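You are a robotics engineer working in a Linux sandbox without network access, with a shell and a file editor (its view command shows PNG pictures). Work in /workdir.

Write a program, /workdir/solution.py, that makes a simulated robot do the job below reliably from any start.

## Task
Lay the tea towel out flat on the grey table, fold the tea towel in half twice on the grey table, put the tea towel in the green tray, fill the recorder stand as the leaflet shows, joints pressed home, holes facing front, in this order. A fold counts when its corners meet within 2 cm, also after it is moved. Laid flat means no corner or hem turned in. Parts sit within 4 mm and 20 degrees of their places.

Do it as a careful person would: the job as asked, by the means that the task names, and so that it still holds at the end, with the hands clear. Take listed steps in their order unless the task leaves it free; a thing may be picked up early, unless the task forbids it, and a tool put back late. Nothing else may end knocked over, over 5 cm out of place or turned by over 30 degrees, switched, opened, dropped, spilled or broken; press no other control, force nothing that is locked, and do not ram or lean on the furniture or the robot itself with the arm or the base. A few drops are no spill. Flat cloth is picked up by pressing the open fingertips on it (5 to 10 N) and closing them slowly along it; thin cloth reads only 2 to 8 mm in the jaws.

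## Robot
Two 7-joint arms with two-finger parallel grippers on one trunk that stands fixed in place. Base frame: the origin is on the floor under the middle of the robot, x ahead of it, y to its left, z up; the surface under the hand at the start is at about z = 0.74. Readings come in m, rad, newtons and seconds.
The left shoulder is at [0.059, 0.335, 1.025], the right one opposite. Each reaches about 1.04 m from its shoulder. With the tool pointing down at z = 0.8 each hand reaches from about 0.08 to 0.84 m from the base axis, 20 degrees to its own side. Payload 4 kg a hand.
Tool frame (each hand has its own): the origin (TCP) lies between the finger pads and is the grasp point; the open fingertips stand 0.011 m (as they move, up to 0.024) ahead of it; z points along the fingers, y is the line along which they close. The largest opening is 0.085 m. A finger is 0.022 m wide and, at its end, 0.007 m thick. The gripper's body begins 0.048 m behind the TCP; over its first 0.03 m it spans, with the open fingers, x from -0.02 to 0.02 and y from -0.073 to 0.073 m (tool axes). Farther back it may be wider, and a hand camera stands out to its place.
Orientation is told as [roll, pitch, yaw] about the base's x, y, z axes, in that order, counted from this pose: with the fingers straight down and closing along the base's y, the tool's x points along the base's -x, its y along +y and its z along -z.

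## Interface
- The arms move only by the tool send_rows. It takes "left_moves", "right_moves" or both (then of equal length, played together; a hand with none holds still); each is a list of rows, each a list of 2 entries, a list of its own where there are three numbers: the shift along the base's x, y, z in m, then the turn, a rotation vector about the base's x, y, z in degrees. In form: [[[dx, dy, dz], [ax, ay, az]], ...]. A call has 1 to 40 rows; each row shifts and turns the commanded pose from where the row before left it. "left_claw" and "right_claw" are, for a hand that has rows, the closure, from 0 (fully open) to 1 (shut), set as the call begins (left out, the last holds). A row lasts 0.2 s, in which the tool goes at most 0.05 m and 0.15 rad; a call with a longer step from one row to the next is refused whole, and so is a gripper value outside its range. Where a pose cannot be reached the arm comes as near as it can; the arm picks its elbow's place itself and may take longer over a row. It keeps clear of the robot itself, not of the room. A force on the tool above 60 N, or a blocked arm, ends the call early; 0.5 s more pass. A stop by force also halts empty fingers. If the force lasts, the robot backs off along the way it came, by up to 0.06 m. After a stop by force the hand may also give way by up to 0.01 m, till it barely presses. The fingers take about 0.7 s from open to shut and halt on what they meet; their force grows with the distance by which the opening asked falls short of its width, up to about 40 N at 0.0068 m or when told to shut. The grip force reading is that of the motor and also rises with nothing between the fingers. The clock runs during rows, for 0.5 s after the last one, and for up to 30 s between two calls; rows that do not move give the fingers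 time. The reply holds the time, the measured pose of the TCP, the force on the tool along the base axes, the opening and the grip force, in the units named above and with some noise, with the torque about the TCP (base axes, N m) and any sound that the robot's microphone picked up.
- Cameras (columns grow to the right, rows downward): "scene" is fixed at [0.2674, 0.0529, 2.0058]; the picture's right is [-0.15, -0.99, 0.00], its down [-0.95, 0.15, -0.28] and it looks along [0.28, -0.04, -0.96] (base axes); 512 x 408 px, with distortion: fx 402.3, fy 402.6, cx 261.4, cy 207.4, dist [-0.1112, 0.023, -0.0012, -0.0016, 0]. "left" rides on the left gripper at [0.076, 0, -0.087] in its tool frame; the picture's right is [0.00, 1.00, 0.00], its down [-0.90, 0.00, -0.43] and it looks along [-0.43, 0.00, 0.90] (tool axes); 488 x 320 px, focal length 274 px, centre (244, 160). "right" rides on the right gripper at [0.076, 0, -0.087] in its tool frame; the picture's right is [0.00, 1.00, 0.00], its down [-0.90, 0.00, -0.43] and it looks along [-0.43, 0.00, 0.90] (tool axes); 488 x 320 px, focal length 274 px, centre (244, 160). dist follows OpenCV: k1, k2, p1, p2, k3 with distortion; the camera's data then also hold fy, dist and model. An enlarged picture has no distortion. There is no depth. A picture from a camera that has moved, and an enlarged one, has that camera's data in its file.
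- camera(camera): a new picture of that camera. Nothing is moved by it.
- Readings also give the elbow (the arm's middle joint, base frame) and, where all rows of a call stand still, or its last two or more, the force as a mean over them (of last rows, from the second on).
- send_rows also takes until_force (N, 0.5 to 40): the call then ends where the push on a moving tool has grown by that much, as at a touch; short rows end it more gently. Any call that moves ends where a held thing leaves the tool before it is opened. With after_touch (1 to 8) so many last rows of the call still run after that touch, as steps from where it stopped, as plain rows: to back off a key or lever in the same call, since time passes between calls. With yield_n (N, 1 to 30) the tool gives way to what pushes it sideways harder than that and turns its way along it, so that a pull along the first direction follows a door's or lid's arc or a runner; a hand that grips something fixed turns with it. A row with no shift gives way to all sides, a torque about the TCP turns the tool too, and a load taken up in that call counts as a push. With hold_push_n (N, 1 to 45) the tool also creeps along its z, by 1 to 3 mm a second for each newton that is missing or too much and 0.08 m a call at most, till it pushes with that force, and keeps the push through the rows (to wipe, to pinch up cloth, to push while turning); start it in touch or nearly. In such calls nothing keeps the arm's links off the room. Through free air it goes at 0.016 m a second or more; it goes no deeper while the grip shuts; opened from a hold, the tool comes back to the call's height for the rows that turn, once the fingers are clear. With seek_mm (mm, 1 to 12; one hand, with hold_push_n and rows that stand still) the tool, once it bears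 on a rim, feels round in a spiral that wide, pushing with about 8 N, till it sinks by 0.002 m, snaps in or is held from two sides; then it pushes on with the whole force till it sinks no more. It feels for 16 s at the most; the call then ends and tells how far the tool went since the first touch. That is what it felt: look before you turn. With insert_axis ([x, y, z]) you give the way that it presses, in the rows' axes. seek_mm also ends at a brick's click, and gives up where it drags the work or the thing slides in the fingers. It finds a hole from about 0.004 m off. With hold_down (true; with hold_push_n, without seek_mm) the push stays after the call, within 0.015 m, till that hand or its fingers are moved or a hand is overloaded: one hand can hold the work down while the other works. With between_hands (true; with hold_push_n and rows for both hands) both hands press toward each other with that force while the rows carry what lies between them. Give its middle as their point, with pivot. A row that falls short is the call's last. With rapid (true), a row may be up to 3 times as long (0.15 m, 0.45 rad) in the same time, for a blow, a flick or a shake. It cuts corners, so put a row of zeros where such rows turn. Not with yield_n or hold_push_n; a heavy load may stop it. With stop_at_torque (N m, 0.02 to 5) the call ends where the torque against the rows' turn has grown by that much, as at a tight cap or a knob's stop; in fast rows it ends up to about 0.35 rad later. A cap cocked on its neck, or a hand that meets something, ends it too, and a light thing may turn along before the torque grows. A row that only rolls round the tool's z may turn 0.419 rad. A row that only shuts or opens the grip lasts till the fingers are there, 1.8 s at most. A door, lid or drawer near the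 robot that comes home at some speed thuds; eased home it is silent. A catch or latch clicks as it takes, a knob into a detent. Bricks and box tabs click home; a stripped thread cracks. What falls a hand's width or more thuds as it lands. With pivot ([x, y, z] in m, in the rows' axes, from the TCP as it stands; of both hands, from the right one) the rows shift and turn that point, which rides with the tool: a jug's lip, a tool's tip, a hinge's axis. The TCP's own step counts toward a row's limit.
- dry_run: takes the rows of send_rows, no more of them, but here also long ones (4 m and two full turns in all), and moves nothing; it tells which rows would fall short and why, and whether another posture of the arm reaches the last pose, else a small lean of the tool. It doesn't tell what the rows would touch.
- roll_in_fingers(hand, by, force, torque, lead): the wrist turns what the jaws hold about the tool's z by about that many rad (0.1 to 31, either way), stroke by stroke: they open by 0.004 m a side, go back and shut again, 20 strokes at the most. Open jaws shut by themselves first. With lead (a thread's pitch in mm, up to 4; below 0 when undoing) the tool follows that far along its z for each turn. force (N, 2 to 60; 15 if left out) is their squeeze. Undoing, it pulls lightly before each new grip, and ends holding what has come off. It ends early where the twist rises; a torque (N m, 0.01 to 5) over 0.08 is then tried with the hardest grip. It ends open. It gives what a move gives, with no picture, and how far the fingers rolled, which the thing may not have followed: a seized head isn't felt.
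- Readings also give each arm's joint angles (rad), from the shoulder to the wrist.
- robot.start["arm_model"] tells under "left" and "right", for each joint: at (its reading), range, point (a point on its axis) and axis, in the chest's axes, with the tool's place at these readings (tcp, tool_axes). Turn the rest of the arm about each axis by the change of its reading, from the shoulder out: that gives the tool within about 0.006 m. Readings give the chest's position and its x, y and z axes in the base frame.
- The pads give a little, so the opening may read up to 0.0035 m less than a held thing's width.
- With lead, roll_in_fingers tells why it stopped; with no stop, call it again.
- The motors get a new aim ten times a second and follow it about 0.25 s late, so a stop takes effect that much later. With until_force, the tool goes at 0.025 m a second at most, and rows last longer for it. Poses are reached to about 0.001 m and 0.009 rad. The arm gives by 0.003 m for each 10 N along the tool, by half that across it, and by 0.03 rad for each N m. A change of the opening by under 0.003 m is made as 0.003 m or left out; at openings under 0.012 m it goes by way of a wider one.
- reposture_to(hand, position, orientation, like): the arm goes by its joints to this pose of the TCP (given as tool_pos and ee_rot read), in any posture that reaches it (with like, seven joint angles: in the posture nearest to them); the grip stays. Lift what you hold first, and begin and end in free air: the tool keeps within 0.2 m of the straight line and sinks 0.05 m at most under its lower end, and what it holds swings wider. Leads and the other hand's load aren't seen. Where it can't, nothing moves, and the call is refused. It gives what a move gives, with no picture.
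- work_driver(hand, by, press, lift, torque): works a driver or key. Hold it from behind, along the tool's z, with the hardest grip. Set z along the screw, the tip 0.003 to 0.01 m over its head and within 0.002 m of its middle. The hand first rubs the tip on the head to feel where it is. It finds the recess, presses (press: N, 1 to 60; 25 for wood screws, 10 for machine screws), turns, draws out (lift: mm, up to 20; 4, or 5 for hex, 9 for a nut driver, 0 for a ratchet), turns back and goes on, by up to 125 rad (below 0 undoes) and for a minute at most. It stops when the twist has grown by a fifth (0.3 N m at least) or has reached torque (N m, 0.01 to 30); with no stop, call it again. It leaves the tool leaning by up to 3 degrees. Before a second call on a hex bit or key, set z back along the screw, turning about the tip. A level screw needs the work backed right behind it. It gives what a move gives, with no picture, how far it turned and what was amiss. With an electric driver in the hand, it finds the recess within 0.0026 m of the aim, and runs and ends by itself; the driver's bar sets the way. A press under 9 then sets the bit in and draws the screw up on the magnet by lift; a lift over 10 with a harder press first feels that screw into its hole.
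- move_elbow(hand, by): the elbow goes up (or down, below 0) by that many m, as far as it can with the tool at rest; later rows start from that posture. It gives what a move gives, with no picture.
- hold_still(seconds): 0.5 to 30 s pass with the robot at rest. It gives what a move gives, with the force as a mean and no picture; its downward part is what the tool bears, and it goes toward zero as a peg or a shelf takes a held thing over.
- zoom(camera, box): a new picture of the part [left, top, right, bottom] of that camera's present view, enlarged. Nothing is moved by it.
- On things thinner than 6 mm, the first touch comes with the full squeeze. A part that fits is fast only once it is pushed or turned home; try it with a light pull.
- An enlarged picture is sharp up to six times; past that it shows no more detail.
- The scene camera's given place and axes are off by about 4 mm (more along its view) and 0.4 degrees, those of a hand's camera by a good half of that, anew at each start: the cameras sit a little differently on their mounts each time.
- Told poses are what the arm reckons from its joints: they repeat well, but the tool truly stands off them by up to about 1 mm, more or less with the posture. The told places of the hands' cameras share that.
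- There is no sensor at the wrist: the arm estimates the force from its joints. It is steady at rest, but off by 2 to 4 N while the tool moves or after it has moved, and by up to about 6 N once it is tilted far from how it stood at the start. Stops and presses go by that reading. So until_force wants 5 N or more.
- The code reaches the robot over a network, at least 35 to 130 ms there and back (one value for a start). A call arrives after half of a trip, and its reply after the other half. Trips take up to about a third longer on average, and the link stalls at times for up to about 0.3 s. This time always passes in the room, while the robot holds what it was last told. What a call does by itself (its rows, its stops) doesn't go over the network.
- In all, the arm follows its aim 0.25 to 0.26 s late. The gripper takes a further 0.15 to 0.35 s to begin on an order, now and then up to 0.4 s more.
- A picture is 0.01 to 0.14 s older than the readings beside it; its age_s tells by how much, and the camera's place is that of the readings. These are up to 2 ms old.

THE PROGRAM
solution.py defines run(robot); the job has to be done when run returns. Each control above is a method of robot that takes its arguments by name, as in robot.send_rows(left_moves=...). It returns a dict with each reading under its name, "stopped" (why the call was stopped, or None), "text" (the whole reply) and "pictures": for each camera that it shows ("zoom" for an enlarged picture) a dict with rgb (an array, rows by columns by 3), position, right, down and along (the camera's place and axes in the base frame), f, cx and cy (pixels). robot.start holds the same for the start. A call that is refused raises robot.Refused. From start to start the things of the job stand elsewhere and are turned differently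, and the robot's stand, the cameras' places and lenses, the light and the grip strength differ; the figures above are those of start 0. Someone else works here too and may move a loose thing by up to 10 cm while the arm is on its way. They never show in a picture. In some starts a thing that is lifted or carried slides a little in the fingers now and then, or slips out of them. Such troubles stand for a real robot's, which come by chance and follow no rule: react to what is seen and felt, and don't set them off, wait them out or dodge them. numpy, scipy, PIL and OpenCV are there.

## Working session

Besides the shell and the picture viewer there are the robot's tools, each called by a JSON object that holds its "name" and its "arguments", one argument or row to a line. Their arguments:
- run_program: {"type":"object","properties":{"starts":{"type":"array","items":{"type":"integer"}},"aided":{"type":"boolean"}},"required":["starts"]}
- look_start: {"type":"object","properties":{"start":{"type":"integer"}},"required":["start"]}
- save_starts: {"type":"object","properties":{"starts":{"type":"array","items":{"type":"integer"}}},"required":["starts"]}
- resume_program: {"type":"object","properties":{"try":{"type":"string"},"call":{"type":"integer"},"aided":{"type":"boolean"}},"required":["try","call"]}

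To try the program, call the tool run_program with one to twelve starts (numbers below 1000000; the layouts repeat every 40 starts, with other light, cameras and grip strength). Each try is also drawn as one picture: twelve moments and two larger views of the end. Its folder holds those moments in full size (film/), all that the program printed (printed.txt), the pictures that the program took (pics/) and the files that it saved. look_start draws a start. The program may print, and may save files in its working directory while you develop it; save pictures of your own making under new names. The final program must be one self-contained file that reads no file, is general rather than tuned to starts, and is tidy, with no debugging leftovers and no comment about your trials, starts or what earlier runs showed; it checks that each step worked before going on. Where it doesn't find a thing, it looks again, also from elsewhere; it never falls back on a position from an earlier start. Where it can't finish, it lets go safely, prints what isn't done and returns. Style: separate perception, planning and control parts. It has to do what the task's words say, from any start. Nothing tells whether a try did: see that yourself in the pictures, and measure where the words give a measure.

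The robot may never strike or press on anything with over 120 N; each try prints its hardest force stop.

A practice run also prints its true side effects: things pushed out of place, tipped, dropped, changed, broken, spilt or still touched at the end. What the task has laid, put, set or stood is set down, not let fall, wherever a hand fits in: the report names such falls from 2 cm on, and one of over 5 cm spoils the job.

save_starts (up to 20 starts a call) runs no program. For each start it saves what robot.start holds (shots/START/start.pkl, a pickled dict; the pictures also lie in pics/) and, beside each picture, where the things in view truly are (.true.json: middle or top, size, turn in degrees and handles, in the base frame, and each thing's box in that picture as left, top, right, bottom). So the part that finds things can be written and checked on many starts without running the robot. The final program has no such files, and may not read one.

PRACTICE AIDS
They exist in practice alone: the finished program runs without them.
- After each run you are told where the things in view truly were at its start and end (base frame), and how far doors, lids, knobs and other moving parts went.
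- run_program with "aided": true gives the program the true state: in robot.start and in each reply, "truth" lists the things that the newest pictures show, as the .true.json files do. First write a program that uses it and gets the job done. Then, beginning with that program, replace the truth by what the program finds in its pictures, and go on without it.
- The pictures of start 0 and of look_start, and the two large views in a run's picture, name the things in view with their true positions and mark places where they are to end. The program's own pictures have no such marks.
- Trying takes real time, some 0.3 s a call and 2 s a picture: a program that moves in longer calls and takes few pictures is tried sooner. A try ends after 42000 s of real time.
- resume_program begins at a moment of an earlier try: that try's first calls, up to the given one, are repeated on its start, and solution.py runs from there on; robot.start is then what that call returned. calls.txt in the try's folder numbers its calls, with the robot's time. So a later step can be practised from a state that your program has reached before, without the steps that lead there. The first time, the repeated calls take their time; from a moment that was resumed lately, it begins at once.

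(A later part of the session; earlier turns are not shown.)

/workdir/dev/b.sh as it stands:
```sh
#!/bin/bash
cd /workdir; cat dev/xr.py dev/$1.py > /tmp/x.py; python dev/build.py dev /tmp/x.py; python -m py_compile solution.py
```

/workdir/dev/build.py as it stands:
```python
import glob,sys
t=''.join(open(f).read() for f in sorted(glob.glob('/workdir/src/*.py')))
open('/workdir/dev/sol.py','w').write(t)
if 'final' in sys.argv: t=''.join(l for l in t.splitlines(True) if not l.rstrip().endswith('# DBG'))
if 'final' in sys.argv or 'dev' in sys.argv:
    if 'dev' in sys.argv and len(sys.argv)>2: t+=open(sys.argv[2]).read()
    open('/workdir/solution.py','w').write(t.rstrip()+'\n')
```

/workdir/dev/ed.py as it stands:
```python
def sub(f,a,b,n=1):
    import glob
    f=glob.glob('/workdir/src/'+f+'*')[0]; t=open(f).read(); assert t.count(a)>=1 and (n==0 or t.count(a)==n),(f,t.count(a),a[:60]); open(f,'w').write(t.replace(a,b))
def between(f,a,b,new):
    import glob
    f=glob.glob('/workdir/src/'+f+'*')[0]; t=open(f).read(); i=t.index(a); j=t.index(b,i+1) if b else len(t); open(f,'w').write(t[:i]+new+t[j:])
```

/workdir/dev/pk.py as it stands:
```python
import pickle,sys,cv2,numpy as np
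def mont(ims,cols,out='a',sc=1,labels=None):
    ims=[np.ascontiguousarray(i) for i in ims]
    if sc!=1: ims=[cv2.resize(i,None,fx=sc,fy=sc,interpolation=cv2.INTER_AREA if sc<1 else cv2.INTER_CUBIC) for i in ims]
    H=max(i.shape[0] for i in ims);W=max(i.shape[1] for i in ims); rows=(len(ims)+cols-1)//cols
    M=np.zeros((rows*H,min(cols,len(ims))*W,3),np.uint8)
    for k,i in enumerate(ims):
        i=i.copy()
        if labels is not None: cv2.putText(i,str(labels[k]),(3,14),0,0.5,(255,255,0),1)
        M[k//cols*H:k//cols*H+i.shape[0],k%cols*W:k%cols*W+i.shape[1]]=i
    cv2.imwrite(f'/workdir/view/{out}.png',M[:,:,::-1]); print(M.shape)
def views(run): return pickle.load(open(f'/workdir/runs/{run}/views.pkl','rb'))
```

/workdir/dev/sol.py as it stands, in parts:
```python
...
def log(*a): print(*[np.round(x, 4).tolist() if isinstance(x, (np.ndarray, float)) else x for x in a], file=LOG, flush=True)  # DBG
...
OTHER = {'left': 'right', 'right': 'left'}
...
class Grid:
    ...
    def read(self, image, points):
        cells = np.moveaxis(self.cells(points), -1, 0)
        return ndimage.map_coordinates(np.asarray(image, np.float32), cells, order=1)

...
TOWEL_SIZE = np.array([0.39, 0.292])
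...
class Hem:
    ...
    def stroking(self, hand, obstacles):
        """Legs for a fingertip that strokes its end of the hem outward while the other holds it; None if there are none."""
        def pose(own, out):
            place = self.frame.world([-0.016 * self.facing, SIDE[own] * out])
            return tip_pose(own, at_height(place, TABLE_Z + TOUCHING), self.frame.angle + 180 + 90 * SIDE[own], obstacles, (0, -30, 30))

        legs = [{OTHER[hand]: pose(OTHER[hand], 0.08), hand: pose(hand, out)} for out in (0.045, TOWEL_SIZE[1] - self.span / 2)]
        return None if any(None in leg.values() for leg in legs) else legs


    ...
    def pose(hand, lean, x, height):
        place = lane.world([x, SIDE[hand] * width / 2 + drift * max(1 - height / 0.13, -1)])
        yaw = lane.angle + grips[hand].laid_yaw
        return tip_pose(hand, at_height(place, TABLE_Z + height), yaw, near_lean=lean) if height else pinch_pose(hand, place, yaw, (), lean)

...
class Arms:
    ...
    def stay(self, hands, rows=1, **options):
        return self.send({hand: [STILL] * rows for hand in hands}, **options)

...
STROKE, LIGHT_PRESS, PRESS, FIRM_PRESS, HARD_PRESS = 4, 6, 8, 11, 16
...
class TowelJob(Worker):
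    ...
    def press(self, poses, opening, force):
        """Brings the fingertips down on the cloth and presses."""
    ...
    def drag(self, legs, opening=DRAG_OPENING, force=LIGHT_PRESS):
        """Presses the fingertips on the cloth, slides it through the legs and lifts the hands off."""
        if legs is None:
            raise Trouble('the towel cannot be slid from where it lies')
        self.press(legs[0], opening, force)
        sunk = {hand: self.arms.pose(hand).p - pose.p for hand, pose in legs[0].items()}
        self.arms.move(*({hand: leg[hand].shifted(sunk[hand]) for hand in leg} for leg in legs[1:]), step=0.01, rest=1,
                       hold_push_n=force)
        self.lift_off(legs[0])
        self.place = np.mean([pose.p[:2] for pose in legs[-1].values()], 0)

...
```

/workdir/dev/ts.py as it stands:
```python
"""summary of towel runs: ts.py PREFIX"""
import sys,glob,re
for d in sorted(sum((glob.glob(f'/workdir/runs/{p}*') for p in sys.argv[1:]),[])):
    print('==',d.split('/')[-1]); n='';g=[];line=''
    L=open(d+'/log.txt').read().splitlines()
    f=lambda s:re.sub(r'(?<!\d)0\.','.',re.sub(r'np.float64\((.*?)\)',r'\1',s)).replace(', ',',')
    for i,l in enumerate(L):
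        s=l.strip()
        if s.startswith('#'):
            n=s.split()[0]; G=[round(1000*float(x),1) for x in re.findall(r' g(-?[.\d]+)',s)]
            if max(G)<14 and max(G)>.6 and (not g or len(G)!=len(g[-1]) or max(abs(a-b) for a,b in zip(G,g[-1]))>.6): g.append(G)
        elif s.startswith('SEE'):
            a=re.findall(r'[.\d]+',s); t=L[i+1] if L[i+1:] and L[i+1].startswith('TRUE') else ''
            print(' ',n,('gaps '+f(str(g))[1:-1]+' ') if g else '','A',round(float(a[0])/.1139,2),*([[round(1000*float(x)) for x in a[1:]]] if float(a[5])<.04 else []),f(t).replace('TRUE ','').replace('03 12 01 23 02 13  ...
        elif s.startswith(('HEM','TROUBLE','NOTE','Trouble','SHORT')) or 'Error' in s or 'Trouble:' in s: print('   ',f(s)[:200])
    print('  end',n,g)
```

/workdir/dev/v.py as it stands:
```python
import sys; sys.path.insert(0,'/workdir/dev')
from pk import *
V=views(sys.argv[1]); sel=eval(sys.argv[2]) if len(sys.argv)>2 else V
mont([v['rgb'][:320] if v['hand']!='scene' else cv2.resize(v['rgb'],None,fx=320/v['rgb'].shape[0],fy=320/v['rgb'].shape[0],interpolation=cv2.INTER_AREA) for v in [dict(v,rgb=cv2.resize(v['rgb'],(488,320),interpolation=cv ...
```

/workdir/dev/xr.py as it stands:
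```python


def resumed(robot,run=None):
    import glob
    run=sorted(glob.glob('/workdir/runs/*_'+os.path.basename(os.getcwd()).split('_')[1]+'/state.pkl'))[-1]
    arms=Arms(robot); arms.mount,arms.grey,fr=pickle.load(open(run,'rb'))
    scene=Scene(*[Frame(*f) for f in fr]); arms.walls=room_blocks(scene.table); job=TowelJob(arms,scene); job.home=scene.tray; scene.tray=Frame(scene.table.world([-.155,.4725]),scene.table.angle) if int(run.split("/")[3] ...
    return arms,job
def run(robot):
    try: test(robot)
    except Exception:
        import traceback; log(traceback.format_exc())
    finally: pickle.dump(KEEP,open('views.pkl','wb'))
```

```bash
cd /workdir; python dev/ts.py 092; cat > dev/cl.sh <<'E'
#!/bin/bash
# cl.sh RUN lo hi [keepF]: calls with true corners
awk -v lo=$2 -v hi=$3 '/^   #/{n=substr($1,2)+0} n>=lo&&n<=hi' /workdir/runs/$1/log.txt | sed -E "s/ e\[[^]]*\]//g; $([ -z "$4" ] && echo 's/ F\[[^]]*\]//g;') s/([^0-9])0\./\1./g; s/, /,/g; s/ t[0-9]+ / /; s/ l[01]@-?[0-9]+//g; s/ +/ /g" | awk '/#/{printf "%s", $0; next} /^ C/{print}' | cut -c1-230
E
chmod +x dev/cl.sh; dev/cl.sh 092_start49 1 40 F | grep -E " (4|6) +C"; python dev/v.py 092_start49 V 4 .85
```

```text
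== 092_start49
  #1  A 0.89 [272, 391, 241, 387, 17, 26] open .9 top .773 [392,357,259,287,477,447]
    HEM -1 True 3.5 x .05 3 [(-49,.9),(41,.8)] off [1,14]
    HEM 1 True 3.5 x .43 -2 [(222,.9),(113,.7)] off [2,0]
    HEM -> 1 stroked
  #23  A 0.98 [280, 388, 296, 383, 9, 11] open .97 top .758 [392,370,285,288,470,483]
    HEM -1 True 3.7 x .04 8 [(-33,.8),(52,.8)] off [0,2]
    HEM 1 True 3.5 x .42 3 [(225,.9),(121,.6)] off [2,1]
    HEM -> 1 tidied
  #36  A 0.98 [282, 388, 293, 385, 6, 5] open .97 top .754 [392,378,287,286,481,478]
    NOTE Sheet(corners=array([[ .71215143, .26608913],
  end #36 []
 #8 r<[.3445,.0781,.7661] y89> F[.2,-.4,.3] g.0 l<[.3489,.2033,.7656] y269> F[-2.0,.1,1.8] g.0 4  C [[332,288,1],[343,31,33],[695,-22,1],[724,264,2],.773]
 #9 r<[.3452,.079,.7653] y89> F[.7,.6,5.0] g.0 l<[.3519,.3212,.7642] y269 l4@173> F[-1.3,.8,-1.1] g.0 4  C [[331,291,1],[343,35,33],[687,-17,1],[723,267,3],.773]
 #14 l<[.3496,.2381,.7655] y269 l2@163> F[-1.8,.2,1.9] g.0 r<[.3474,.1135,.7652] y89> F[.4,-2.5,5.2] g.0 4  C [[331,291,1],[341,38,33],[687,-17,1],[723,267,3],.773]
 #15 l<[.35,.2373,.7656] y269 l2@165> F[-1.1,-3.8,3.2] g.0 r<[.3448,-.0013,.7655] y89> F[1.3,2.5,4.1] g.0 4  C [[323,255,1],[340,-38,12],[698,-20,1],[707,268,3],.769]
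 #30 l<[.3268,.2338,.7656] y192 l4@156> F[-2.9,.0,7.1] g.0 r<[.3439,-.0277,.7655] y187> F[2.7,-2.5,3.0] g.0 6  C [[310,244,1],[331,-42,1],[700,-20,1],[702,268,3],.758]
 #31 l<[.3358,.2964,.7662] y176 l6@175> F[.1,-2.7,6.2] g.0 r<[.3164,.0312,.7653] y176> F[2.3,-2.3,5.4] g.0 6  C [[321,309,1],[301,20,1],[677,-20,1],[711,264,3],.754]
(544, 1660, 3)
```

View /workdir/view/a.png

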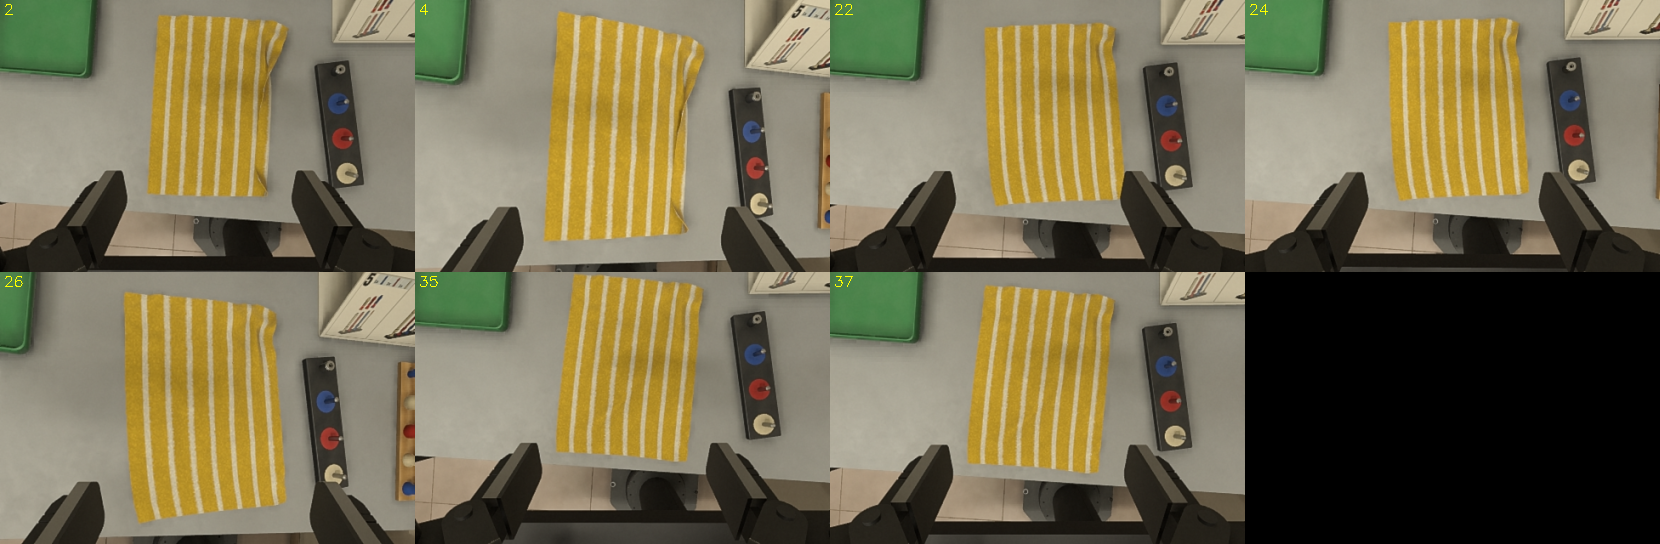

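```bash
cd /workdir && python - <<'E'
import sys; sys.path.insert(0,'dev')
from ed import *
sub('60','''        legs = [{OTHER[hand]: pose(OTHER[hand], 0.08), hand: pose(hand, out)} for out in (0.045, TOWEL_SIZE[1] - self.span / 2)]''',
'''        legs = [{OTHER[hand]: pose(OTHER[hand], 0.08), hand: pose(hand, 0.045)}, {hand: pose(hand, TOWEL_SIZE[1] - self.span / 2)}]''')
sub('80','''slides it through the legs and lifts the hands off."""''','''slides them through the legs and lifts them off; a hand that stays presses harder."""''')
sub('80','''        self.press(legs[0], opening, force)
        sunk''','''        self.press(legs[0], opening, force)
        for hand in legs[0].keys() - legs[1].keys():
            self.arms.stay([hand], 3, hold_push_n=FIRM_PRESS)
        sunk''')
E
python - <<'E'
t=open('/workdir/dev/ts.py').read()
t=t.replace("""        elif s.startswith(('HEM',""","""        elif s.startswith('HEM'): print(f(s[3:]).replace('True','W').replace('right','R').replace('left','L').replace(' off ','').replace(' x ',' '),end='\\n' if '->' in s else ' |')
        elif s.startswith((""").replace("""('gaps '+f(str(g))[1:-1]+' ') if g else ''""","""f(str([x for x in g if max(x)<8]))[1:-1]""").replace("if float(a[5])<.04","if float(a[5])<.015").replace(".replace('TRUE ','')",".replace('TRUE open','').replace(' top','')")
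open('/workdir/dev/ts.py','w').write(t)
E
python dev/ts.py 092; dev/b.sh x3
```

```text
== 092_start49
  #1  A 0.89  .9 .773 [392,357,259,287,477,447]
 -1 W 3.5 .05 3 [(-49,.9),(41,.8)][1,14] | 1 W 3.5 .43 -2 [(222,.9),(113,.7)][2,0] | -> 1 stroked
  #23  A 0.98 [280, 388, 296, 383, 9, 11]  .97 .758 [392,370,285,288,470,483]
 -1 W 3.7 .04 8 [(-33,.8),(52,.8)][0,2] | 1 W 3.5 .42 3 [(225,.9),(121,.6)][2,1] | -> 1 tidied
  #36  A 0.98 [282, 388, 293, 385, 6, 5]  .97 .754 [392,378,287,286,481,478]
    NOTE Sheet(corners=array([[ .71215143, .26608913],
  end #36 []
```

{"name": "run_program", "arguments": {
  "starts": [65,40,45,46,48,52],
  "aided": true
}}

```text
start 65: the program ran to its end; ended at 648 s after 300 calls; force stops 0; side effects: none; picture: runs/093_start65/film.png
truly, at the start (base frame, m): tea towel middle [0.573, 0.159, 0.758], its own corners [[0.469, 0.091, 0.741], [0.55, 0.147, 0.741], [0.727, 0.188, 0.741], [0.507, 0.22, 0.741]], 30% lying open; grey table top [0.568, 0.114, 0.74], turned -84.0 degrees; towel tray top [0.467, 0.432, 0.744], turned -72.0 degrees; recorder stand middle [0.536, -0.023, 0.765], turned -61.0 degrees; cleaning rod middle [0.618, -0.34, 0.855], turned -96.0 degrees; cream foot joint middle [0.431, -0.258, 0.781], turned -96.0 degrees; red foot joint middle [0.36, -0.319, 0.781], turned -96.0 degrees; blue foot joint middle [0.367, -0.251, 0.781], turned -96.0 degrees; cream middle joint middle [0.487, -0.332, 0.835], turned -96.0 degrees; cream head joint middle [0.558, -0.271, 0.811], turned -96.0 degrees; red middle joint middle [0.551, -0.339, 0.835], turned -96.0 degrees; red head joint middle [0.494, -0.264, 0.811], turned -96.0 degrees; blue middle joint middle [0.622, -0.278, 0.835],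 turned -96.0 degrees; blue head joint middle [0.424, -0.325, 0.811], turned -96.0 degrees; drying board middle [0.491, -0.298, 0.759], turned -96.0 degrees; green tray middle [0.467, 0.432, 0.755], turned -72.0 degrees
truly, at the end (base frame, m): tea towel middle [0.457, 0.445, 0.748], its own corners [[0.344, 0.48, 0.746], [0.348, 0.479, 0.748], [0.347, 0.473, 0.75], [0.346, 0.476, 0.745]], 27% lying open; grey table top [0.568, 0.114, 0.74], turned -84.0 degrees; towel tray top [0.466, 0.43, 0.744], turned -73.0 degrees; recorder stand middle [0.536, -0.023, 0.765], turned -61.0 degrees; cleaning rod middle [0.618, -0.34, 0.855], turned -96.0 degrees; cream foot joint middle [0.431, -0.258, 0.781], turned -96.0 degrees; red foot joint middle [0.36, -0.319, 0.781], turned -96.0 degrees; blue foot joint middle [0.367, -0.251, 0.781], turned -96.0 degrees; cream middle joint middle [0.487, -0.332, 0.835], turned -96.0 degrees; cream head joint middle [0.558, -0.271, 0.811], turned -96.0 degrees; red middle joint middle [0.551, -0.339, 0.835], turned -96.0 degrees; red head joint middle [0.494, -0.264, 0.811], turned -96.0 degrees; blue middle joint middle [0.622, -0.278, 0.835], turned -96.0 degrees; blue head joint middle [0.424, -0.325, 0.811], turned -96.0 degrees; green tray middle [0.466, 0.43, 0.755], turned -73.0 degrees; drying board middle [0.491, -0.298, 0.759], turned -96.0 degrees

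start 40: the program ran to its end; ended at 462 s after 213 calls; force stops 0; side effects: none; picture: runs/093_start40/film.png
truly, at the start (base frame, m): tea towel middle [0.624, 0.008, 0.757], its own corners [[0.493, 0.041, 0.741], [0.591, 0.01, 0.741], [0.776, -0.079, 0.746], [0.651, 0.113, 0.741]], 32% lying open; grey table top [0.702, 0.022, 0.74], turned -94.0 degrees; towel tray top [0.722, 0.369, 0.744], turned -75.0 degrees; recorder stand middle [0.555, -0.112, 0.765], turned -98.0 degrees; cleaning rod middle [0.699, -0.286, 0.855], turned -95.0 degrees; cream foot joint middle [0.51, -0.208, 0.781], turned -95.0 degrees; red foot joint middle [0.44, -0.27, 0.781], turned -95.0 degrees; blue foot joint middle [0.446, -0.202, 0.781], turned -95.0 degrees; cream middle joint middle [0.568, -0.281, 0.835], turned -95.0 degrees; cream head joint middle [0.637, -0.219, 0.811], turned -95.0 degrees; red middle joint middle [0.632, -0.287, 0.835], turned -95.0 degrees; red head joint middle [0.574, -0.213, 0.811], turned -95.0 degrees; blue middle joint middle [0.701, -0.224, 0.835], turned -95.0 degrees; blue head joint middle [0.504, -0.275, 0.811], turned -95.0 degrees; drying board middle [0.571, -0.247, 0.759], turned -95.0 degrees; green tray middle [0.722, 0.369, 0.755], turned -75.0 degrees
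truly, at the end (base frame, m): tea towel middle [0.572, 0.195, 0.749], its own corners [[0.521, 0.376, 0.741], [0.368, 0.255, 0.728], [0.623, -0.023, 0.746], [0.673, 0.196, 0.743]], 58% lying open; grey table top [0.702, 0.022, 0.74], turned -94.0 degrees; towel tray top [0.721, 0.368, 0.744], turned -75.0 degrees; recorder stand middle [0.555, -0.113, 0.765], turned -98.0 degrees; cleaning rod middle [0.699, -0.286, 0.855], turned -95.0 degrees; cream foot joint middle [0.51, -0.208, 0.781], turned -95.0 degrees; red foot joint middle [0.44, -0.27, 0.781], turned -95.0 degrees; blue foot joint middle [0.446, -0.202, 0.781], turned -95.0 degrees; cream middle joint middle [0.568, -0.281, 0.835], turned -95.0 degrees; cream head joint middle [0.637, -0.219, 0.811], turned -95.0 degrees; red middle joint middle [0.632, -0.287, 0.835], turned -95.0 degrees; red head joint middle [0.574, -0.213, 0.811], turned -95.0 degrees; blue middle joint middle [0.701, -0.224, 0.835], turned -95.0 degrees; blue head joint middle [0.504, -0.275, 0.811], turned -95.0 degrees; green tray middle [0.721, 0.368, 0.755], turned -75.0 degrees; drying board middle [0.571, -0.247, 0.759], turned -95.0 degrees

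start 45: the program ran to its end; ended at 476 s after 221 calls; force stops 0; side effects: none; picture: runs/093_start45/film.png
truly, at the start (base frame, m): tea towel middle [0.756, -0.057, 0.756], its own corners [[0.641, -0.057, 0.765], [0.737, -0.11, 0.742], [0.881, -0.117, 0.748], [0.752, -0.005, 0.741]], 30% lying open; grey table top [0.739, -0.061, 0.74], turned -90.0 degrees; towel tray top [0.678, 0.249, 0.744], turned -85.0 degrees; recorder stand middle [0.633, -0.21, 0.765], turned -71.0 degrees; cleaning rod middle [0.747, -0.485, 0.855], turned -95.0 degrees; cream foot joint middle [0.558, -0.407, 0.781], turned -95.0 degrees; red foot joint middle [0.488, -0.469, 0.781], turned -95.0 degrees; blue foot joint middle [0.477, -0.416, 0.781], turned 141.0 degrees; cream middle joint middle [0.616, -0.48, 0.835], turned -95.0 degrees; cream head joint middle [0.686, -0.418, 0.811], turned -95.0 degrees; red middle joint middle [0.68, -0.486, 0.835], turned -95.0 degrees; red head joint middle [0.622, -0.413, 0.811], turned -95.0 degrees; blue middle joint middle [0.749, -0.424, 0.835], turned -95.0 degrees; blue head joint middle [0.552, -0.475, 0.811], turned -95.0 degrees; drying board middle [0.619, -0.446, 0.759], turned -95.0 degrees; green tray middle [0.678, 0.249, 0.755], turned -85.0 degrees
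truly, at the end (base frame, m): tea towel middle [0.593, 0.043, 0.746], its own corners [[0.472, 0.208, 0.743], [0.398, -0.066, 0.736], [0.726, -0.103, 0.743], [0.733, 0.131, 0.751]], 67% lying open; grey table top [0.739, -0.061, 0.74], turned -90.0 degrees; towel tray top [0.679, 0.249, 0.744], turned -85.0 degrees; recorder stand middle [0.633, -0.21, 0.765], turned -71.0 degrees; cleaning rod middle [0.747, -0.485, 0.855], turned -95.0 degrees; cream foot joint middle [0.558, -0.407, 0.781], turned -95.0 degrees; red foot joint middle [0.488, -0.469, 0.781], turned -95.0 degrees; blue foot joint middle [0.477, -0.416, 0.781], turned 141.0 degrees; cream middle joint middle [0.616, -0.48, 0.835], turned -95.0 degrees; cream head joint middle [0.686, -0.418, 0.811], turned -95.0 degrees; red middle joint middle [0.68, -0.486, 0.835], turned -95.0 degrees; red head joint middle [0.622, -0.413, 0.811], turned -95.0 degrees; blue middle joint middle [0.749, -0.424, 0.835], turned -95.0 degrees; blue head joint middle [0.552, -0.475, 0.811], turned -95.0 degrees; green tray middle [0.679, 0.249, 0.755], turned -85.0 degrees; drying board middle [0.619, -0.446, 0.759], turned -95.0 degrees

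start 46: the program ran to its end; ended at 450 s after 198 calls; force stops 0; side effects: none; picture: runs/093_start46/film.png
truly, at the start (base frame, m): tea towel middle [0.519, 0.152, 0.758], its own corners [[0.448, 0.062, 0.75], [0.489, 0.136, 0.741], [0.679, 0.182, 0.741], [0.456, 0.23, 0.741]], 28% lying open; grey table top [0.574, 0.098, 0.74], turned -85.0 degrees; towel tray top [0.471, 0.419, 0.744], turned -78.0 degrees; recorder stand middle [0.429, -0.109, 0.765], turned -82.0 degrees; cleaning rod middle [0.656, -0.351, 0.855], turned -87.0 degrees; cream foot joint middle [0.457, -0.301, 0.781], turned -86.0 degrees; red foot joint middle [0.398, -0.373, 0.781], turned -86.0 degrees; blue foot joint middle [0.394, -0.305, 0.781], turned -86.0 degrees; cream middle joint middle [0.526, -0.365, 0.835], turned -86.0 degrees; cream head joint middle [0.585, -0.293, 0.811], turned -86.0 degrees; red middle joint middle [0.589, -0.361, 0.835], turned -86.0 degrees; red head joint middle [0.521, -0.297, 0.811], turned -86.0 degrees; blue middle joint middle [0.649, -0.289, 0.835], turned -86.0 degrees; blue head joint middle [0.462, -0.369, 0.811], turned -86.0 degrees; drying board middle [0.523, -0.331, 0.759], turned -86.0 degrees; green tray middle [0.471, 0.419, 0.755], turned -78.0 degrees
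truly, at the end (base frame, m): tea towel middle [0.468, 0.438, 0.748], its own corners [[0.359, 0.482, 0.747], [0.36, 0.478, 0.748], [0.356, 0.471, 0.749], [0.36, 0.478, 0.745]], 26% lying open; grey table top [0.574, 0.098, 0.74], turned -85.0 degrees; towel tray top [0.472, 0.418, 0.744], turned -78.0 degrees; recorder stand middle [0.429, -0.109, 0.765], turned -82.0 degrees; cleaning rod middle [0.656, -0.351, 0.855], turned -87.0 degrees; cream foot joint middle [0.457, -0.301, 0.781], turned -86.0 degrees; red foot joint middle [0.398, -0.373, 0.781], turned -86.0 degrees; blue foot joint middle [0.394, -0.305, 0.781], turned -86.0 degrees; cream middle joint middle [0.526, -0.365, 0.835], turned -86.0 degrees; cream head joint middle [0.585, -0.293, 0.811], turned -86.0 degrees; red middle joint middle [0.589, -0.361, 0.835], turned -86.0 degrees; red head joint middle [0.521, -0.297, 0.811], turned -86.0 degrees; blue middle joint middle [0.649, -0.289, 0.835], turned -86.0 degrees; blue head joint middle [0.462, -0.369, 0.811], turned -86.0 degrees; green tray middle [0.472, 0.418, 0.755], turned -78.0 degrees; drying board middle [0.523, -0.331, 0.759], turned -86.0 degrees

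start 48: the program ran to its end; ended at 476 s after 228 calls; force stops 0; side effects: none; picture: runs/093_start48/film.png
truly, at the start (base frame, m): tea towel middle [0.688, 0.076, 0.756], its own corners [[0.555, 0.059, 0.741], [0.643, 0.066, 0.741], [0.76, 0.068, 0.762], [0.637, 0.199, 0.741]], 30% lying open; grey table top [0.7, 0.038, 0.74], turned -96.0 degrees; towel tray top [0.619, 0.399, 0.744], turned -83.0 degrees; recorder stand middle [0.568, -0.124, 0.765], turned -107.0 degrees; cleaning rod middle [0.678, -0.4, 0.855], turned -95.0 degrees; cream foot joint middle [0.489, -0.321, 0.781], turned -95.0 degrees; red foot joint middle [0.42, -0.383, 0.781], turned -95.0 degrees; blue foot joint middle [0.426, -0.316, 0.781], turned -95.0 degrees; cream middle joint middle [0.547, -0.395, 0.835], turned -95.0 degrees; cream head joint middle [0.617, -0.332, 0.811], turned -95.0 degrees; red middle joint middle [0.611, -0.4, 0.835], turned -95.0 degrees; red head joint middle [0.553, -0.327, 0.811], turned -95.0 degrees; blue middle joint middle [0.681, -0.338, 0.835], turned -95.0 degrees; blue head joint middle [0.483, -0.389, 0.811], turned -95.0 degrees; drying board middle [0.55, -0.361, 0.759], turned -95.0 degrees
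truly, at the end (base frame, m): tea towel middle [0.612, 0.118, 0.742], its own corners [[0.439, 0.286, 0.741], [0.405, -0.001, 0.741], [0.697, -0.028, 0.744], [0.826, 0.23, 0.744]], 91% lying open; grey table top [0.7, 0.038, 0.74], turned -96.0 degrees; towel tray top [0.62, 0.398, 0.744], turned -83.0 degrees; recorder stand middle [0.568, -0.124, 0.765], turned -107.0 degrees; cleaning rod middle [0.678, -0.4, 0.855], turned -95.0 degrees; cream foot joint middle [0.489, -0.321, 0.781], turned -95.0 degrees; red foot joint middle [0.42, -0.383, 0.781], turned -95.0 degrees; blue foot joint middle [0.426, -0.316, 0.781], turned -95.0 degrees; cream middle joint middle [0.547, -0.395, 0.835], turned -95.0 degrees; cream head joint middle [0.617, -0.332, 0.811], turned -95.0 degrees; red middle joint middle [0.611, -0.4, 0.835], turned -95.0 degrees; red head joint middle [0.553, -0.327, 0.811], turned -95.0 degrees; blue middle joint middle [0.681, -0.338, 0.835], turned -95.0 degrees; blue head joint middle [0.483, -0.389, 0.811], turned -95.0 degrees; green tray middle [0.62, 0.398, 0.755], turned -83.0 degrees; drying board middle [0.55, -0.361, 0.759], turned -95.0 degrees

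start 52: the program ran to its end; ended at 433 s after 199 calls; force stops 0; side effects: none; picture: runs/093_start52/film.png
truly, at the start (base frame, m): tea towel middle [0.64, 0.026, 0.759], its own corners [[0.551, -0.042, 0.75], [0.609, 0.018, 0.741], [0.769, -0.03, 0.753], [0.621, 0.154, 0.741]], 27% lying open; grey table top [0.654, 0.03, 0.74], turned -87.0 degrees; towel tray top [0.524, 0.36, 0.744], turned -72.0 degrees; recorder stand middle [0.574, -0.192, 0.765], turned -112.0 degrees; cleaning rod middle [0.729, -0.387, 0.855], turned -87.0 degrees; cream foot joint middle [0.531, -0.335, 0.781], turned -87.0 degrees; red foot joint middle [0.486, -0.418, 0.781], turned 121.0 degrees; blue foot joint middle [0.467, -0.339, 0.781], turned -87.0 degrees; cream middle joint middle [0.599, -0.4, 0.835], turned -87.0 degrees; cream head joint middle [0.659, -0.329, 0.811], turned -87.0 degrees; red middle joint middle [0.663, -0.397, 0.835], turned -87.0 degrees; red head joint middle [0.595, -0.332, 0.811], turned -87.0 degrees; blue middle joint middle [0.723, -0.325, 0.835], turned -87.0 degrees; blue head joint middle [0.535, -0.403, 0.811], turned -87.0 degrees; drying board middle [0.597, -0.366, 0.759], turned -87.0 degrees; green tray middle [0.524, 0.36, 0.755], turned -72.0 degrees
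truly, at the end (base frame, m): tea towel middle [0.512, 0.368, 0.747], its own corners [[0.404, 0.414, 0.746], [0.402, 0.41, 0.748], [0.399, 0.402, 0.749], [0.405, 0.406, 0.745]], 27% lying open; grey table top [0.654, 0.03, 0.74], turned -87.0 degrees; towel tray top [0.523, 0.359, 0.744], turned -72.0 degrees; recorder stand middle [0.574, -0.192, 0.765], turned -112.0 degrees; cleaning rod middle [0.729, -0.387, 0.855], turned -87.0 degrees; cream foot joint middle [0.531, -0.335, 0.781], turned -87.0 degrees; red foot joint middle [0.486, -0.418, 0.781], turned 121.0 degrees; blue foot joint middle [0.467, -0.339, 0.781], turned -87.0 degrees; cream middle joint middle [0.599, -0.4, 0.835], turned -87.0 degrees; cream head joint middle [0.659, -0.329, 0.811], turned -87.0 degrees; red middle joint middle [0.663, -0.397, 0.835], turned -87.0 degrees; red head joint middle [0.595, -0.332, 0.811], turned -87.0 degrees; blue middle joint middle [0.723, -0.325, 0.835], turned -87.0 degrees; blue head joint middle [0.535, -0.403, 0.811], turned -87.0 degrees; green tray middle [0.523, 0.359, 0.755], turned -72.0 degrees; drying board middle [0.597, -0.366, 0.759], turned -87.0 degrees
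```

```bash
cd /workdir; python dev/ts.py 093
```

```text
== 093_start40
  #37 [2.8] A 0.31  .32 .795 [173,205,102,229,307,119]
 1 R .7 .35 27 [(255,.4),(108,.4)][36,8] | -1 L .2 .19 59 [(-47,.8),(80,.3)][3,95] | -> 1 shifted
  #46  A 0.3  .32 .79 [221,211,94,199,261,137]
 1 R 1.1 .2 22 [(254,.7),(114,.8)][43,2] | -1 R -.1 .09 -34 [(254,.3),(71,.5)][43,47] | -> 1 pulled
  #57  A 0.43  .45 .784 [267,297,94,244,343,184]
 1 R .9 .22 21 [(245,.5),(123,.8)][75,1] | -1 R -.1 .08 -43 [(247,-.1),(58,.6)][76,57] | -> 1 laid
  #85 [5.6,1.9],[2.5,1.9],[3.1,1.9] A 0.55  .57 .767 [292,316,171,198,385,323]
 -1 R -.5 .09 -41 [(299,.0),(36,.8)][87,21] | 1 R 1.1 .24 18 [(228,.5),(136,.7)][74,2] | -> 1 smoothed
  #94  A 0.72  .71 .764 [340,393,180,208,440,387]
 -1 R 1.1 .07 -2 [(-42,.7),(33,.8)][2,0] | 1 W 2.8 .42 18 [(231,.1),(142,.6)][57,1] | -> 1 straightened
  #107  A 0.54  .54 .785 [263,249,193,240,361,306]
 -1 R 1.3 .06 -1 [(-45,.8),(37,.8)][3,1] | 1 R 1.0 .32 -14 [(204,.3),(103,.9)][41,1] | -> 1 laid
  #141 [3.1,2.5],[3.7,2.5] A 0.37  .37 .787 [247,269,68,200,311,180]
 -1 R -.7 .09 -74 [(267,.1),(-13,.9)][80,1] | 1 W 2.9 .23 20 [(259,.6),(108,.4)][75,34] | -> 1 smoothed
  #152  A 0.53  .53 .777 [240,370,89,218,391,269]
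 -1 R -3.0 .27 99 [(-4,.3),(215,.5)][1,87] | 1 L .7 .41 -5 [(215,.5),(106,.2)][87,4] | -> 1 pulled
  #163  A 0.48  .48 .783 [220,384,88,228,406,244]
 -1 R -1.0 .18 -64 [(246,.3),(8,.7)][90,1] | 1 L .5 .36 30 [(247,.6),(211,.1)][91,50] | -> 1 shifted
  #172  A 0.53  .53 .778 [238,382,88,230,402,268]
 -1 R -1.1 .16 -65 [(238,.1),(7,.7)][77,0] | 1 W 2.7 .34 21 [(237,.5),(211,.1)][73,48] | -> 1 laid
  #201 [4.7,1.9] A 0.62  .61 .779 [234,362,158,229,399,293]
    TROUBLE the towel does not lie flat
    NOTE ['the towel does not lie folded in the tray (the towel does not lie flat)']
  end #212 [[2.8]]
== 093_start45
  #37 [2.9] A 0.3  .3 .8 [124,144,112,170,247,106]
 -1 R -.1 .27 -23 [(299,.2),(54,.4)][64,81] | 1 R 1.0 .37 46 [(-55,.7),(87,.6)][83,0] | -> 1 shifted
  #48  A 0.32  .32 .796 [176,95,119,165,182,199]
 1 R 1.0 .2 32 [(-69,.6),(75,.6)][84,1] | -1 R .3 .15 35 [(22,.3),(137,.8)][91,10] | -> 1 pulled
  #59  A 0.36  .37 .799 [175,102,116,205,215,174]
 -1 R .8 .14 19 [(-29,.1),(115,.8)][75,9] | 1 R .7 .26 0 [(250,.5),(76,.5)][89,1] | -> 1 laid
  #87 [2.4,3.6] A 0.64  .65 .774 [279,290,285,117,385,270]
 1 R .3 .26 28 [(219,.5),(161,.4)][133,51] | -1 L -1.5 .09 92 [(42,.2),(143,-.3)][17,96] | -> 1 smoothed
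  #98  A 0.85  .83 .77 [307,329,290,155,435,311]
 -1 W 3.7 .1 -5 [(-50,.9),(38,.8)][0,0] | 1 R .7 .41 19 [(220,.5),(117,.5)][135,41] | -> 1 tidied
  #111  A 0.91  .89 .755 [315,383,293,189,485,323]
 -1 W 3.7 .03 0 [(-45,.9),(44,.8)][1,1] | 1 R .6 .42 -6 [(218,.4),(129,.8)][115,1] | -> -1 laid
  #141 [2.9,2.4] A 1.0 [287, 389, 296, 393, 11, 13]  .98 .755 [382,386,284,271,484,463]
 -1 W 3.7 .06 1 [(-42,.8),(42,.9)][4,1] | 1 W 3.2 .45 -1 [(221,.4),(132,.8)][12,2] | -> -1 smoothed
  #154  A 1.01 [290, 393, 294, 394, 10, 8]  .98 .751 [383,388,286,278,486,469]
 1 W 3.2 .42 -1 [(225,.4),(132,.8)][12,2] | -1 W 3.7 .03 0 [(-43,.8),(42,.8)][3,0] | -> -1 tidied
  #165  A 1.01 [294, 386, 295, 392, 10, 3]  .97 .751 [378,388,286,283,483,470]
 1 W 3.2 .42 0 [(225,.4),(133,.8)][11,1] | -1 W 3.7 .03 1 [(-43,.9),(43,.9)][4,0] | -> 1 straightened
  #176  A 0.79 [294, 308, 295, 300, 9, 4]  .78 .764 [301,297,288,282,419,406]
 -1 W 3.7 .03 2 [(-41,.8),(44,.8)][3,0] | 1 W 3.3 .33 -1 [(216,.5),(135,.8)][11,1] | -> 1 laid
  #206 [4.3,2.4] A 0.83 [283, 317, 298, 330, 7, 16]  .81 .76 [306,328,292,275,436,414]
    TROUBLE the towel does not lie flat
    NOTE ['the towel does not lie folded in the tray (the towel does not lie flat)']
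  end #220 [[2.9]]
== 093_start46
  #37 [2.9] A 0.27  .28 .8 [168,195,85,228,260,99]
 -1 R -.2 .23 -34 [(-80,.1),(14,.3)][96,28] | 1 W 3.5 .32 72 [(-24,.6),(155,.9)][2,0] | -> 1 straightened
  #48  A 0.35  .36 .792 [332,155,110,289,227,232]
 1 W 3.6 .36 -8 [(228,.9),(105,.8)][1,1] | -1 L .5 .24 70 [(3,.8),(106,.3)][2,2] | -> 1 laid
  #76 [1.9,2.4] A 0.98 [276, 388, 298, 389, 6, 10]  .96 .756 [392,389,294,267,478,483]
 -1 W 3.7 .0 -4 [(-45,.9),(47,.8)][8,4] | 1 W 3.5 .39 -4 [(223,.8),(134,.6)][1,13] | -> 1 smoothed
  #87  A 1.0 [290, 389, 294, 390, 5, 1]  1.0 .747 [394,395,291,290,493,486]
    NOTE ledge [[274,3],[-22,0],[-31,-194],[266,-192]] CALLS 113
  #112 [2.9,2.9],[2.9] A 0.49  .49 .763 [5,8,293,296,301,288]
  #134 [7.2],[2.4],[2.4,2.9] A 0.24 [194, 142, 197, 141, 3, 2]  .26 .763 [4,3,5,5,4,3]
    NOTE ledge [[174,-4],[-24,0],[-27,-145],[171,-148]] CALLS 155
  #154 [2.9] A 0.25 [144, 194, 145, 200, 3, 6]  .26 .761 [5,3,6,7,6,4]
  #184 [4.1],[2.9],[1.7],[4.1,1.7] A 0.25 [144, 200, 144, 197, 6, 5]  .26 .757 [4,7,4,8,10,3]
    NOTE []
  end #197 [[2.9]]
== 093_start48
  #36 [2.7] A 0.3  .3 .795 [162,118,88,180,206,133]
 -1 L .7 .3 95 [(-22,.9),(135,.3)][3,54] | 1 W 3.4 .33 56 [(-43,.8),(125,.6)][0,51] | -> 1 straightened
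  #47  A 0.33  .35 .803 [277,113,114,279,215,222]
 1 W 3.6 .33 1 [(233,.8),(116,.7)][0,37] | -1 L .1 .23 63 [(-43,.9),(124,.3)][2,38] | -> 1 laid
  #75 [2.7,3.5] A 0.58  .58 .785 [367,127,212,251,335,281]
 1 R 1.4 .33 9 [(218,.8),(152,.8)][0,46] | -1 R 1.0 .04 40 [(-17,.8),(73,.7)][0,96] | -> 1 smoothed
  #87  A 0.7  .7 .772 [376,209,206,258,396,313]
 -1 R 1.0 .07 26 [(-27,.9),(61,.8)][1,94] | 1 W 3.6 .41 15 [(225,.9),(160,.7)][0,45] | -> 1 straightened
  #98  A 0.59  .6 .785 [354,109,209,286,313,300]
 1 W 3.3 .34 2 [(229,.8),(125,.5)][0,46] | -1 R 1.0 .06 30 [(-22,.9),(64,.8)][2,95] | -> 1 laid
  #129 [6.7,7.6],[2.7,4.3] A 0.7  .7 .773 [365,141,248,275,376,301]
 -1 W 3.3 .07 43 [(-26,.8),(71,.6)][1,64] | 1 W 3.4 .33 7 [(221,.8),(144,.6)][1,45] | -> 1 smoothed
  #144  A 0.88  .87 .76 [396,208,252,289,414,369]
 1 W 3.6 .42 0 [(219,.8),(136,.8)][1,47] | -1 W 3.4 .09 25 [(-40,.9),(51,.6)][2,61] | -> 1 tidied
  #157  A 0.88  .88 .76 [397,209,253,290,410,378]
 1 W 3.6 .35 -24 [(196,.8),(112,.8)][2,50] | -1 W 2.8 .02 -1 [(-59,.2),(29,.6)][10,62] | -> 1 laid
  #187 [2.7,3.2] A 0.86 [294, 331, 294, 337, 12, 85]  .87 .76 [363,291,288,286,387,473]
 -1 R -6.2 .33 1 [(218,.3),(141,.3)][0,52] | 1 W 3.5 .33 1 [(218,.8),(135,.7)][1,51] | -> 1 smoothed
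  #203  A 0.92 [295, 393, 290, 327, 12, 38]  .91 .761 [396,294,283,288,412,476]
 -1 W 3.7 .05 10 [(-41,.9),(45,.8)][2,4] | 1 W 3.5 .42 0 [(219,.8),(134,.7)][1,52] | -> 1 tidied
  #216  A 0.93 [292, 395, 292, 332, 9, 39]  .92 .762 [396,293,292,288,412,480]
    TROUBLE the towel does not lie flat
    NOTE ['the towel does not lie folded in the tray (the towel does not lie flat)']
  end #227 [[2.7]]
== 093_start52
  #37 [2.9] A 0.26  .27 .801 [208,167,83,236,218,136]
 1 W 3.5 .37 36 [(-72,.7),(114,.8)][2,4] | -1 R .1 .33 97 [(18,.1),(206,.4)][13,49] | -> 1 straightened
  #48  A 0.36  .38 .796 [364,94,86,292,174,300]
 1 W 3.4 .31 1 [(233,.8),(123,.6)][1,3] | -1 R .1 .22 102 [(22,.3),(125,.3)][11,3] | -> 1 laid
  #76 [3.3,2.4] A 0.67  .71 .768 [333,328,238,289,423,420]
 1 W 3.5 .3 -4 [(228,.8),(112,.7)][2,1] | -1 R -1.2 .14 83 [(35,.1),(116,.3)][21,2] | -> 1 smoothed
  #87  A 1.0 [291, 391, 291, 387, 5, 6]  .99 .747 [397,393,290,291,496,485]
    NOTE ledge [[277,4],[-20,-2],[-27,-194],[270,-191]] CALLS 116
  #115 [2.9,2.9],[2.9] A 0.49  .5 .764 [6,10,291,293,299,285]
  #135 [2.9],[2.9,2.9] A 0.24 [196, 142, 196, 137, 2, 0]  .26 .761 [6,3,4,6,4,3]
    NOTE ledge [[176,-10],[-21,-6],[-25,-150],[173,-151]] CALLS 156
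  #155 [2.9] A 0.25 [141, 193, 144, 200, 3, 8]  .26 .757 [6,2,5,9,4,7]
  #185 [4.0],[4.8],[2.0],[4.0,2.0] A 0.26 [143, 202, 149, 195, 13, 6]  .26 .765 [7,7,4,7,11,5]
    NOTE []
  end #198 [[2.9]]
== 093_start65
  #37 [2.9] A 0.28  .3 .802 [134,181,98,222,275,84]
 -1 R .4 .31 -21 [(-118,.1),(88,.8)][96,62] | 1 W 3.2 .37 76 [(-3,.4),(153,.9)][5,3] | -> 1 straightened
  #50  A 0.35  .37 .797 [347,95,106,287,174,256]
 1 W 3.1 .36 -8 [(231,.7),(115,.4)][0,5] | -1 L .5 .26 88 [(21,.9),(128,.3)][4,5] | -> 1 laid
  #80 [3.2,7.6],[3.2,4.3] A 0.51  .52 .785 [375,113,205,255,315,242]
 1 L .9 .34 -3 [(225,.7),(141,.4)][1,4] | -1 R 1.0 .11 59 [(13,.9),(110,.7)][3,86] | -> 1 smoothed
  #91  A 0.59  .61 .789 [382,211,186,253,393,289]
 -1 R 1.1 .12 37 [(-8,.9),(90,.8)][1,83] | 1 L 1.2 .43 3 [(227,.9),(156,.5)][0,5] | -> 1 pulled
  #102  A 0.59  .6 .788 [327,221,188,288,403,267]
 1 W 3.5 .39 23 [(249,.8),(154,.6)][0,3] | -1 R 1.1 .12 40 [(-2,.9),(92,.8)][2,83] | -> 1 laid
  #132 [4.0,3.6] A 0.79  .8 .771 [317,348,294,277,454,421]
 -1 W 3.7 .02 -12 [(-54,.9),(46,.8)][1,1] | 1 W 3.3 .34 -6 [(221,.9),(138,.5)][1,8] | -> 1 smoothed
  #146  A 0.94 [281, 363, 292, 380, 9, 10]  .94 .757 [367,380,293,294,488,462]
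 1 W 3.7 .42 0 [(231,.9),(139,.8)][2,6] | -1 W 3.7 .05 -4 [(-43,.9),(49,.8)][9,1] | -> 1 tidied
  #157  A 0.98 [280, 388, 295, 383, 9, 7]  .99 .751 [392,384,295,292,490,483]
  #172  A 0.99 [286, 387, 292, 386, 6, 6]  1.0 .749 [390,388,294,294,495,480]
  #183  A 1.0 [289, 390, 294, 388, 4, 3]  1.0 .749 [394,391,295,296,495,488]
    NOTE ledge [[271,6],[-25,4],[-30,-190],[267,-188]] CALLS 212
  #211 [2.9,2.9],[2.9] A 0.49  .5 .763 [3,11,296,295,298,293]
  #234 [2.9],[2.9,2.9] A 0.24 [194, 142, 196, 141, 3, 2]  .26 .761 [3,2,5,5,6,4]
    NOTE ledge [[176,1],[-22,3],[-23,-144],[175,-142]] CALLS 255
  #254 [2.9] A 0.25 [144, 193, 146, 200, 3, 6]  .27 .759 [5,4,6,10,7,8]
  #286 [4.0],[2.2],[4.0,2.2] A 0.25 [145, 196, 147, 197, 4, 2]  .26 .763 [5,7,3,5,9,5]
    NOTE []
  end #299 [[2.9]]
```

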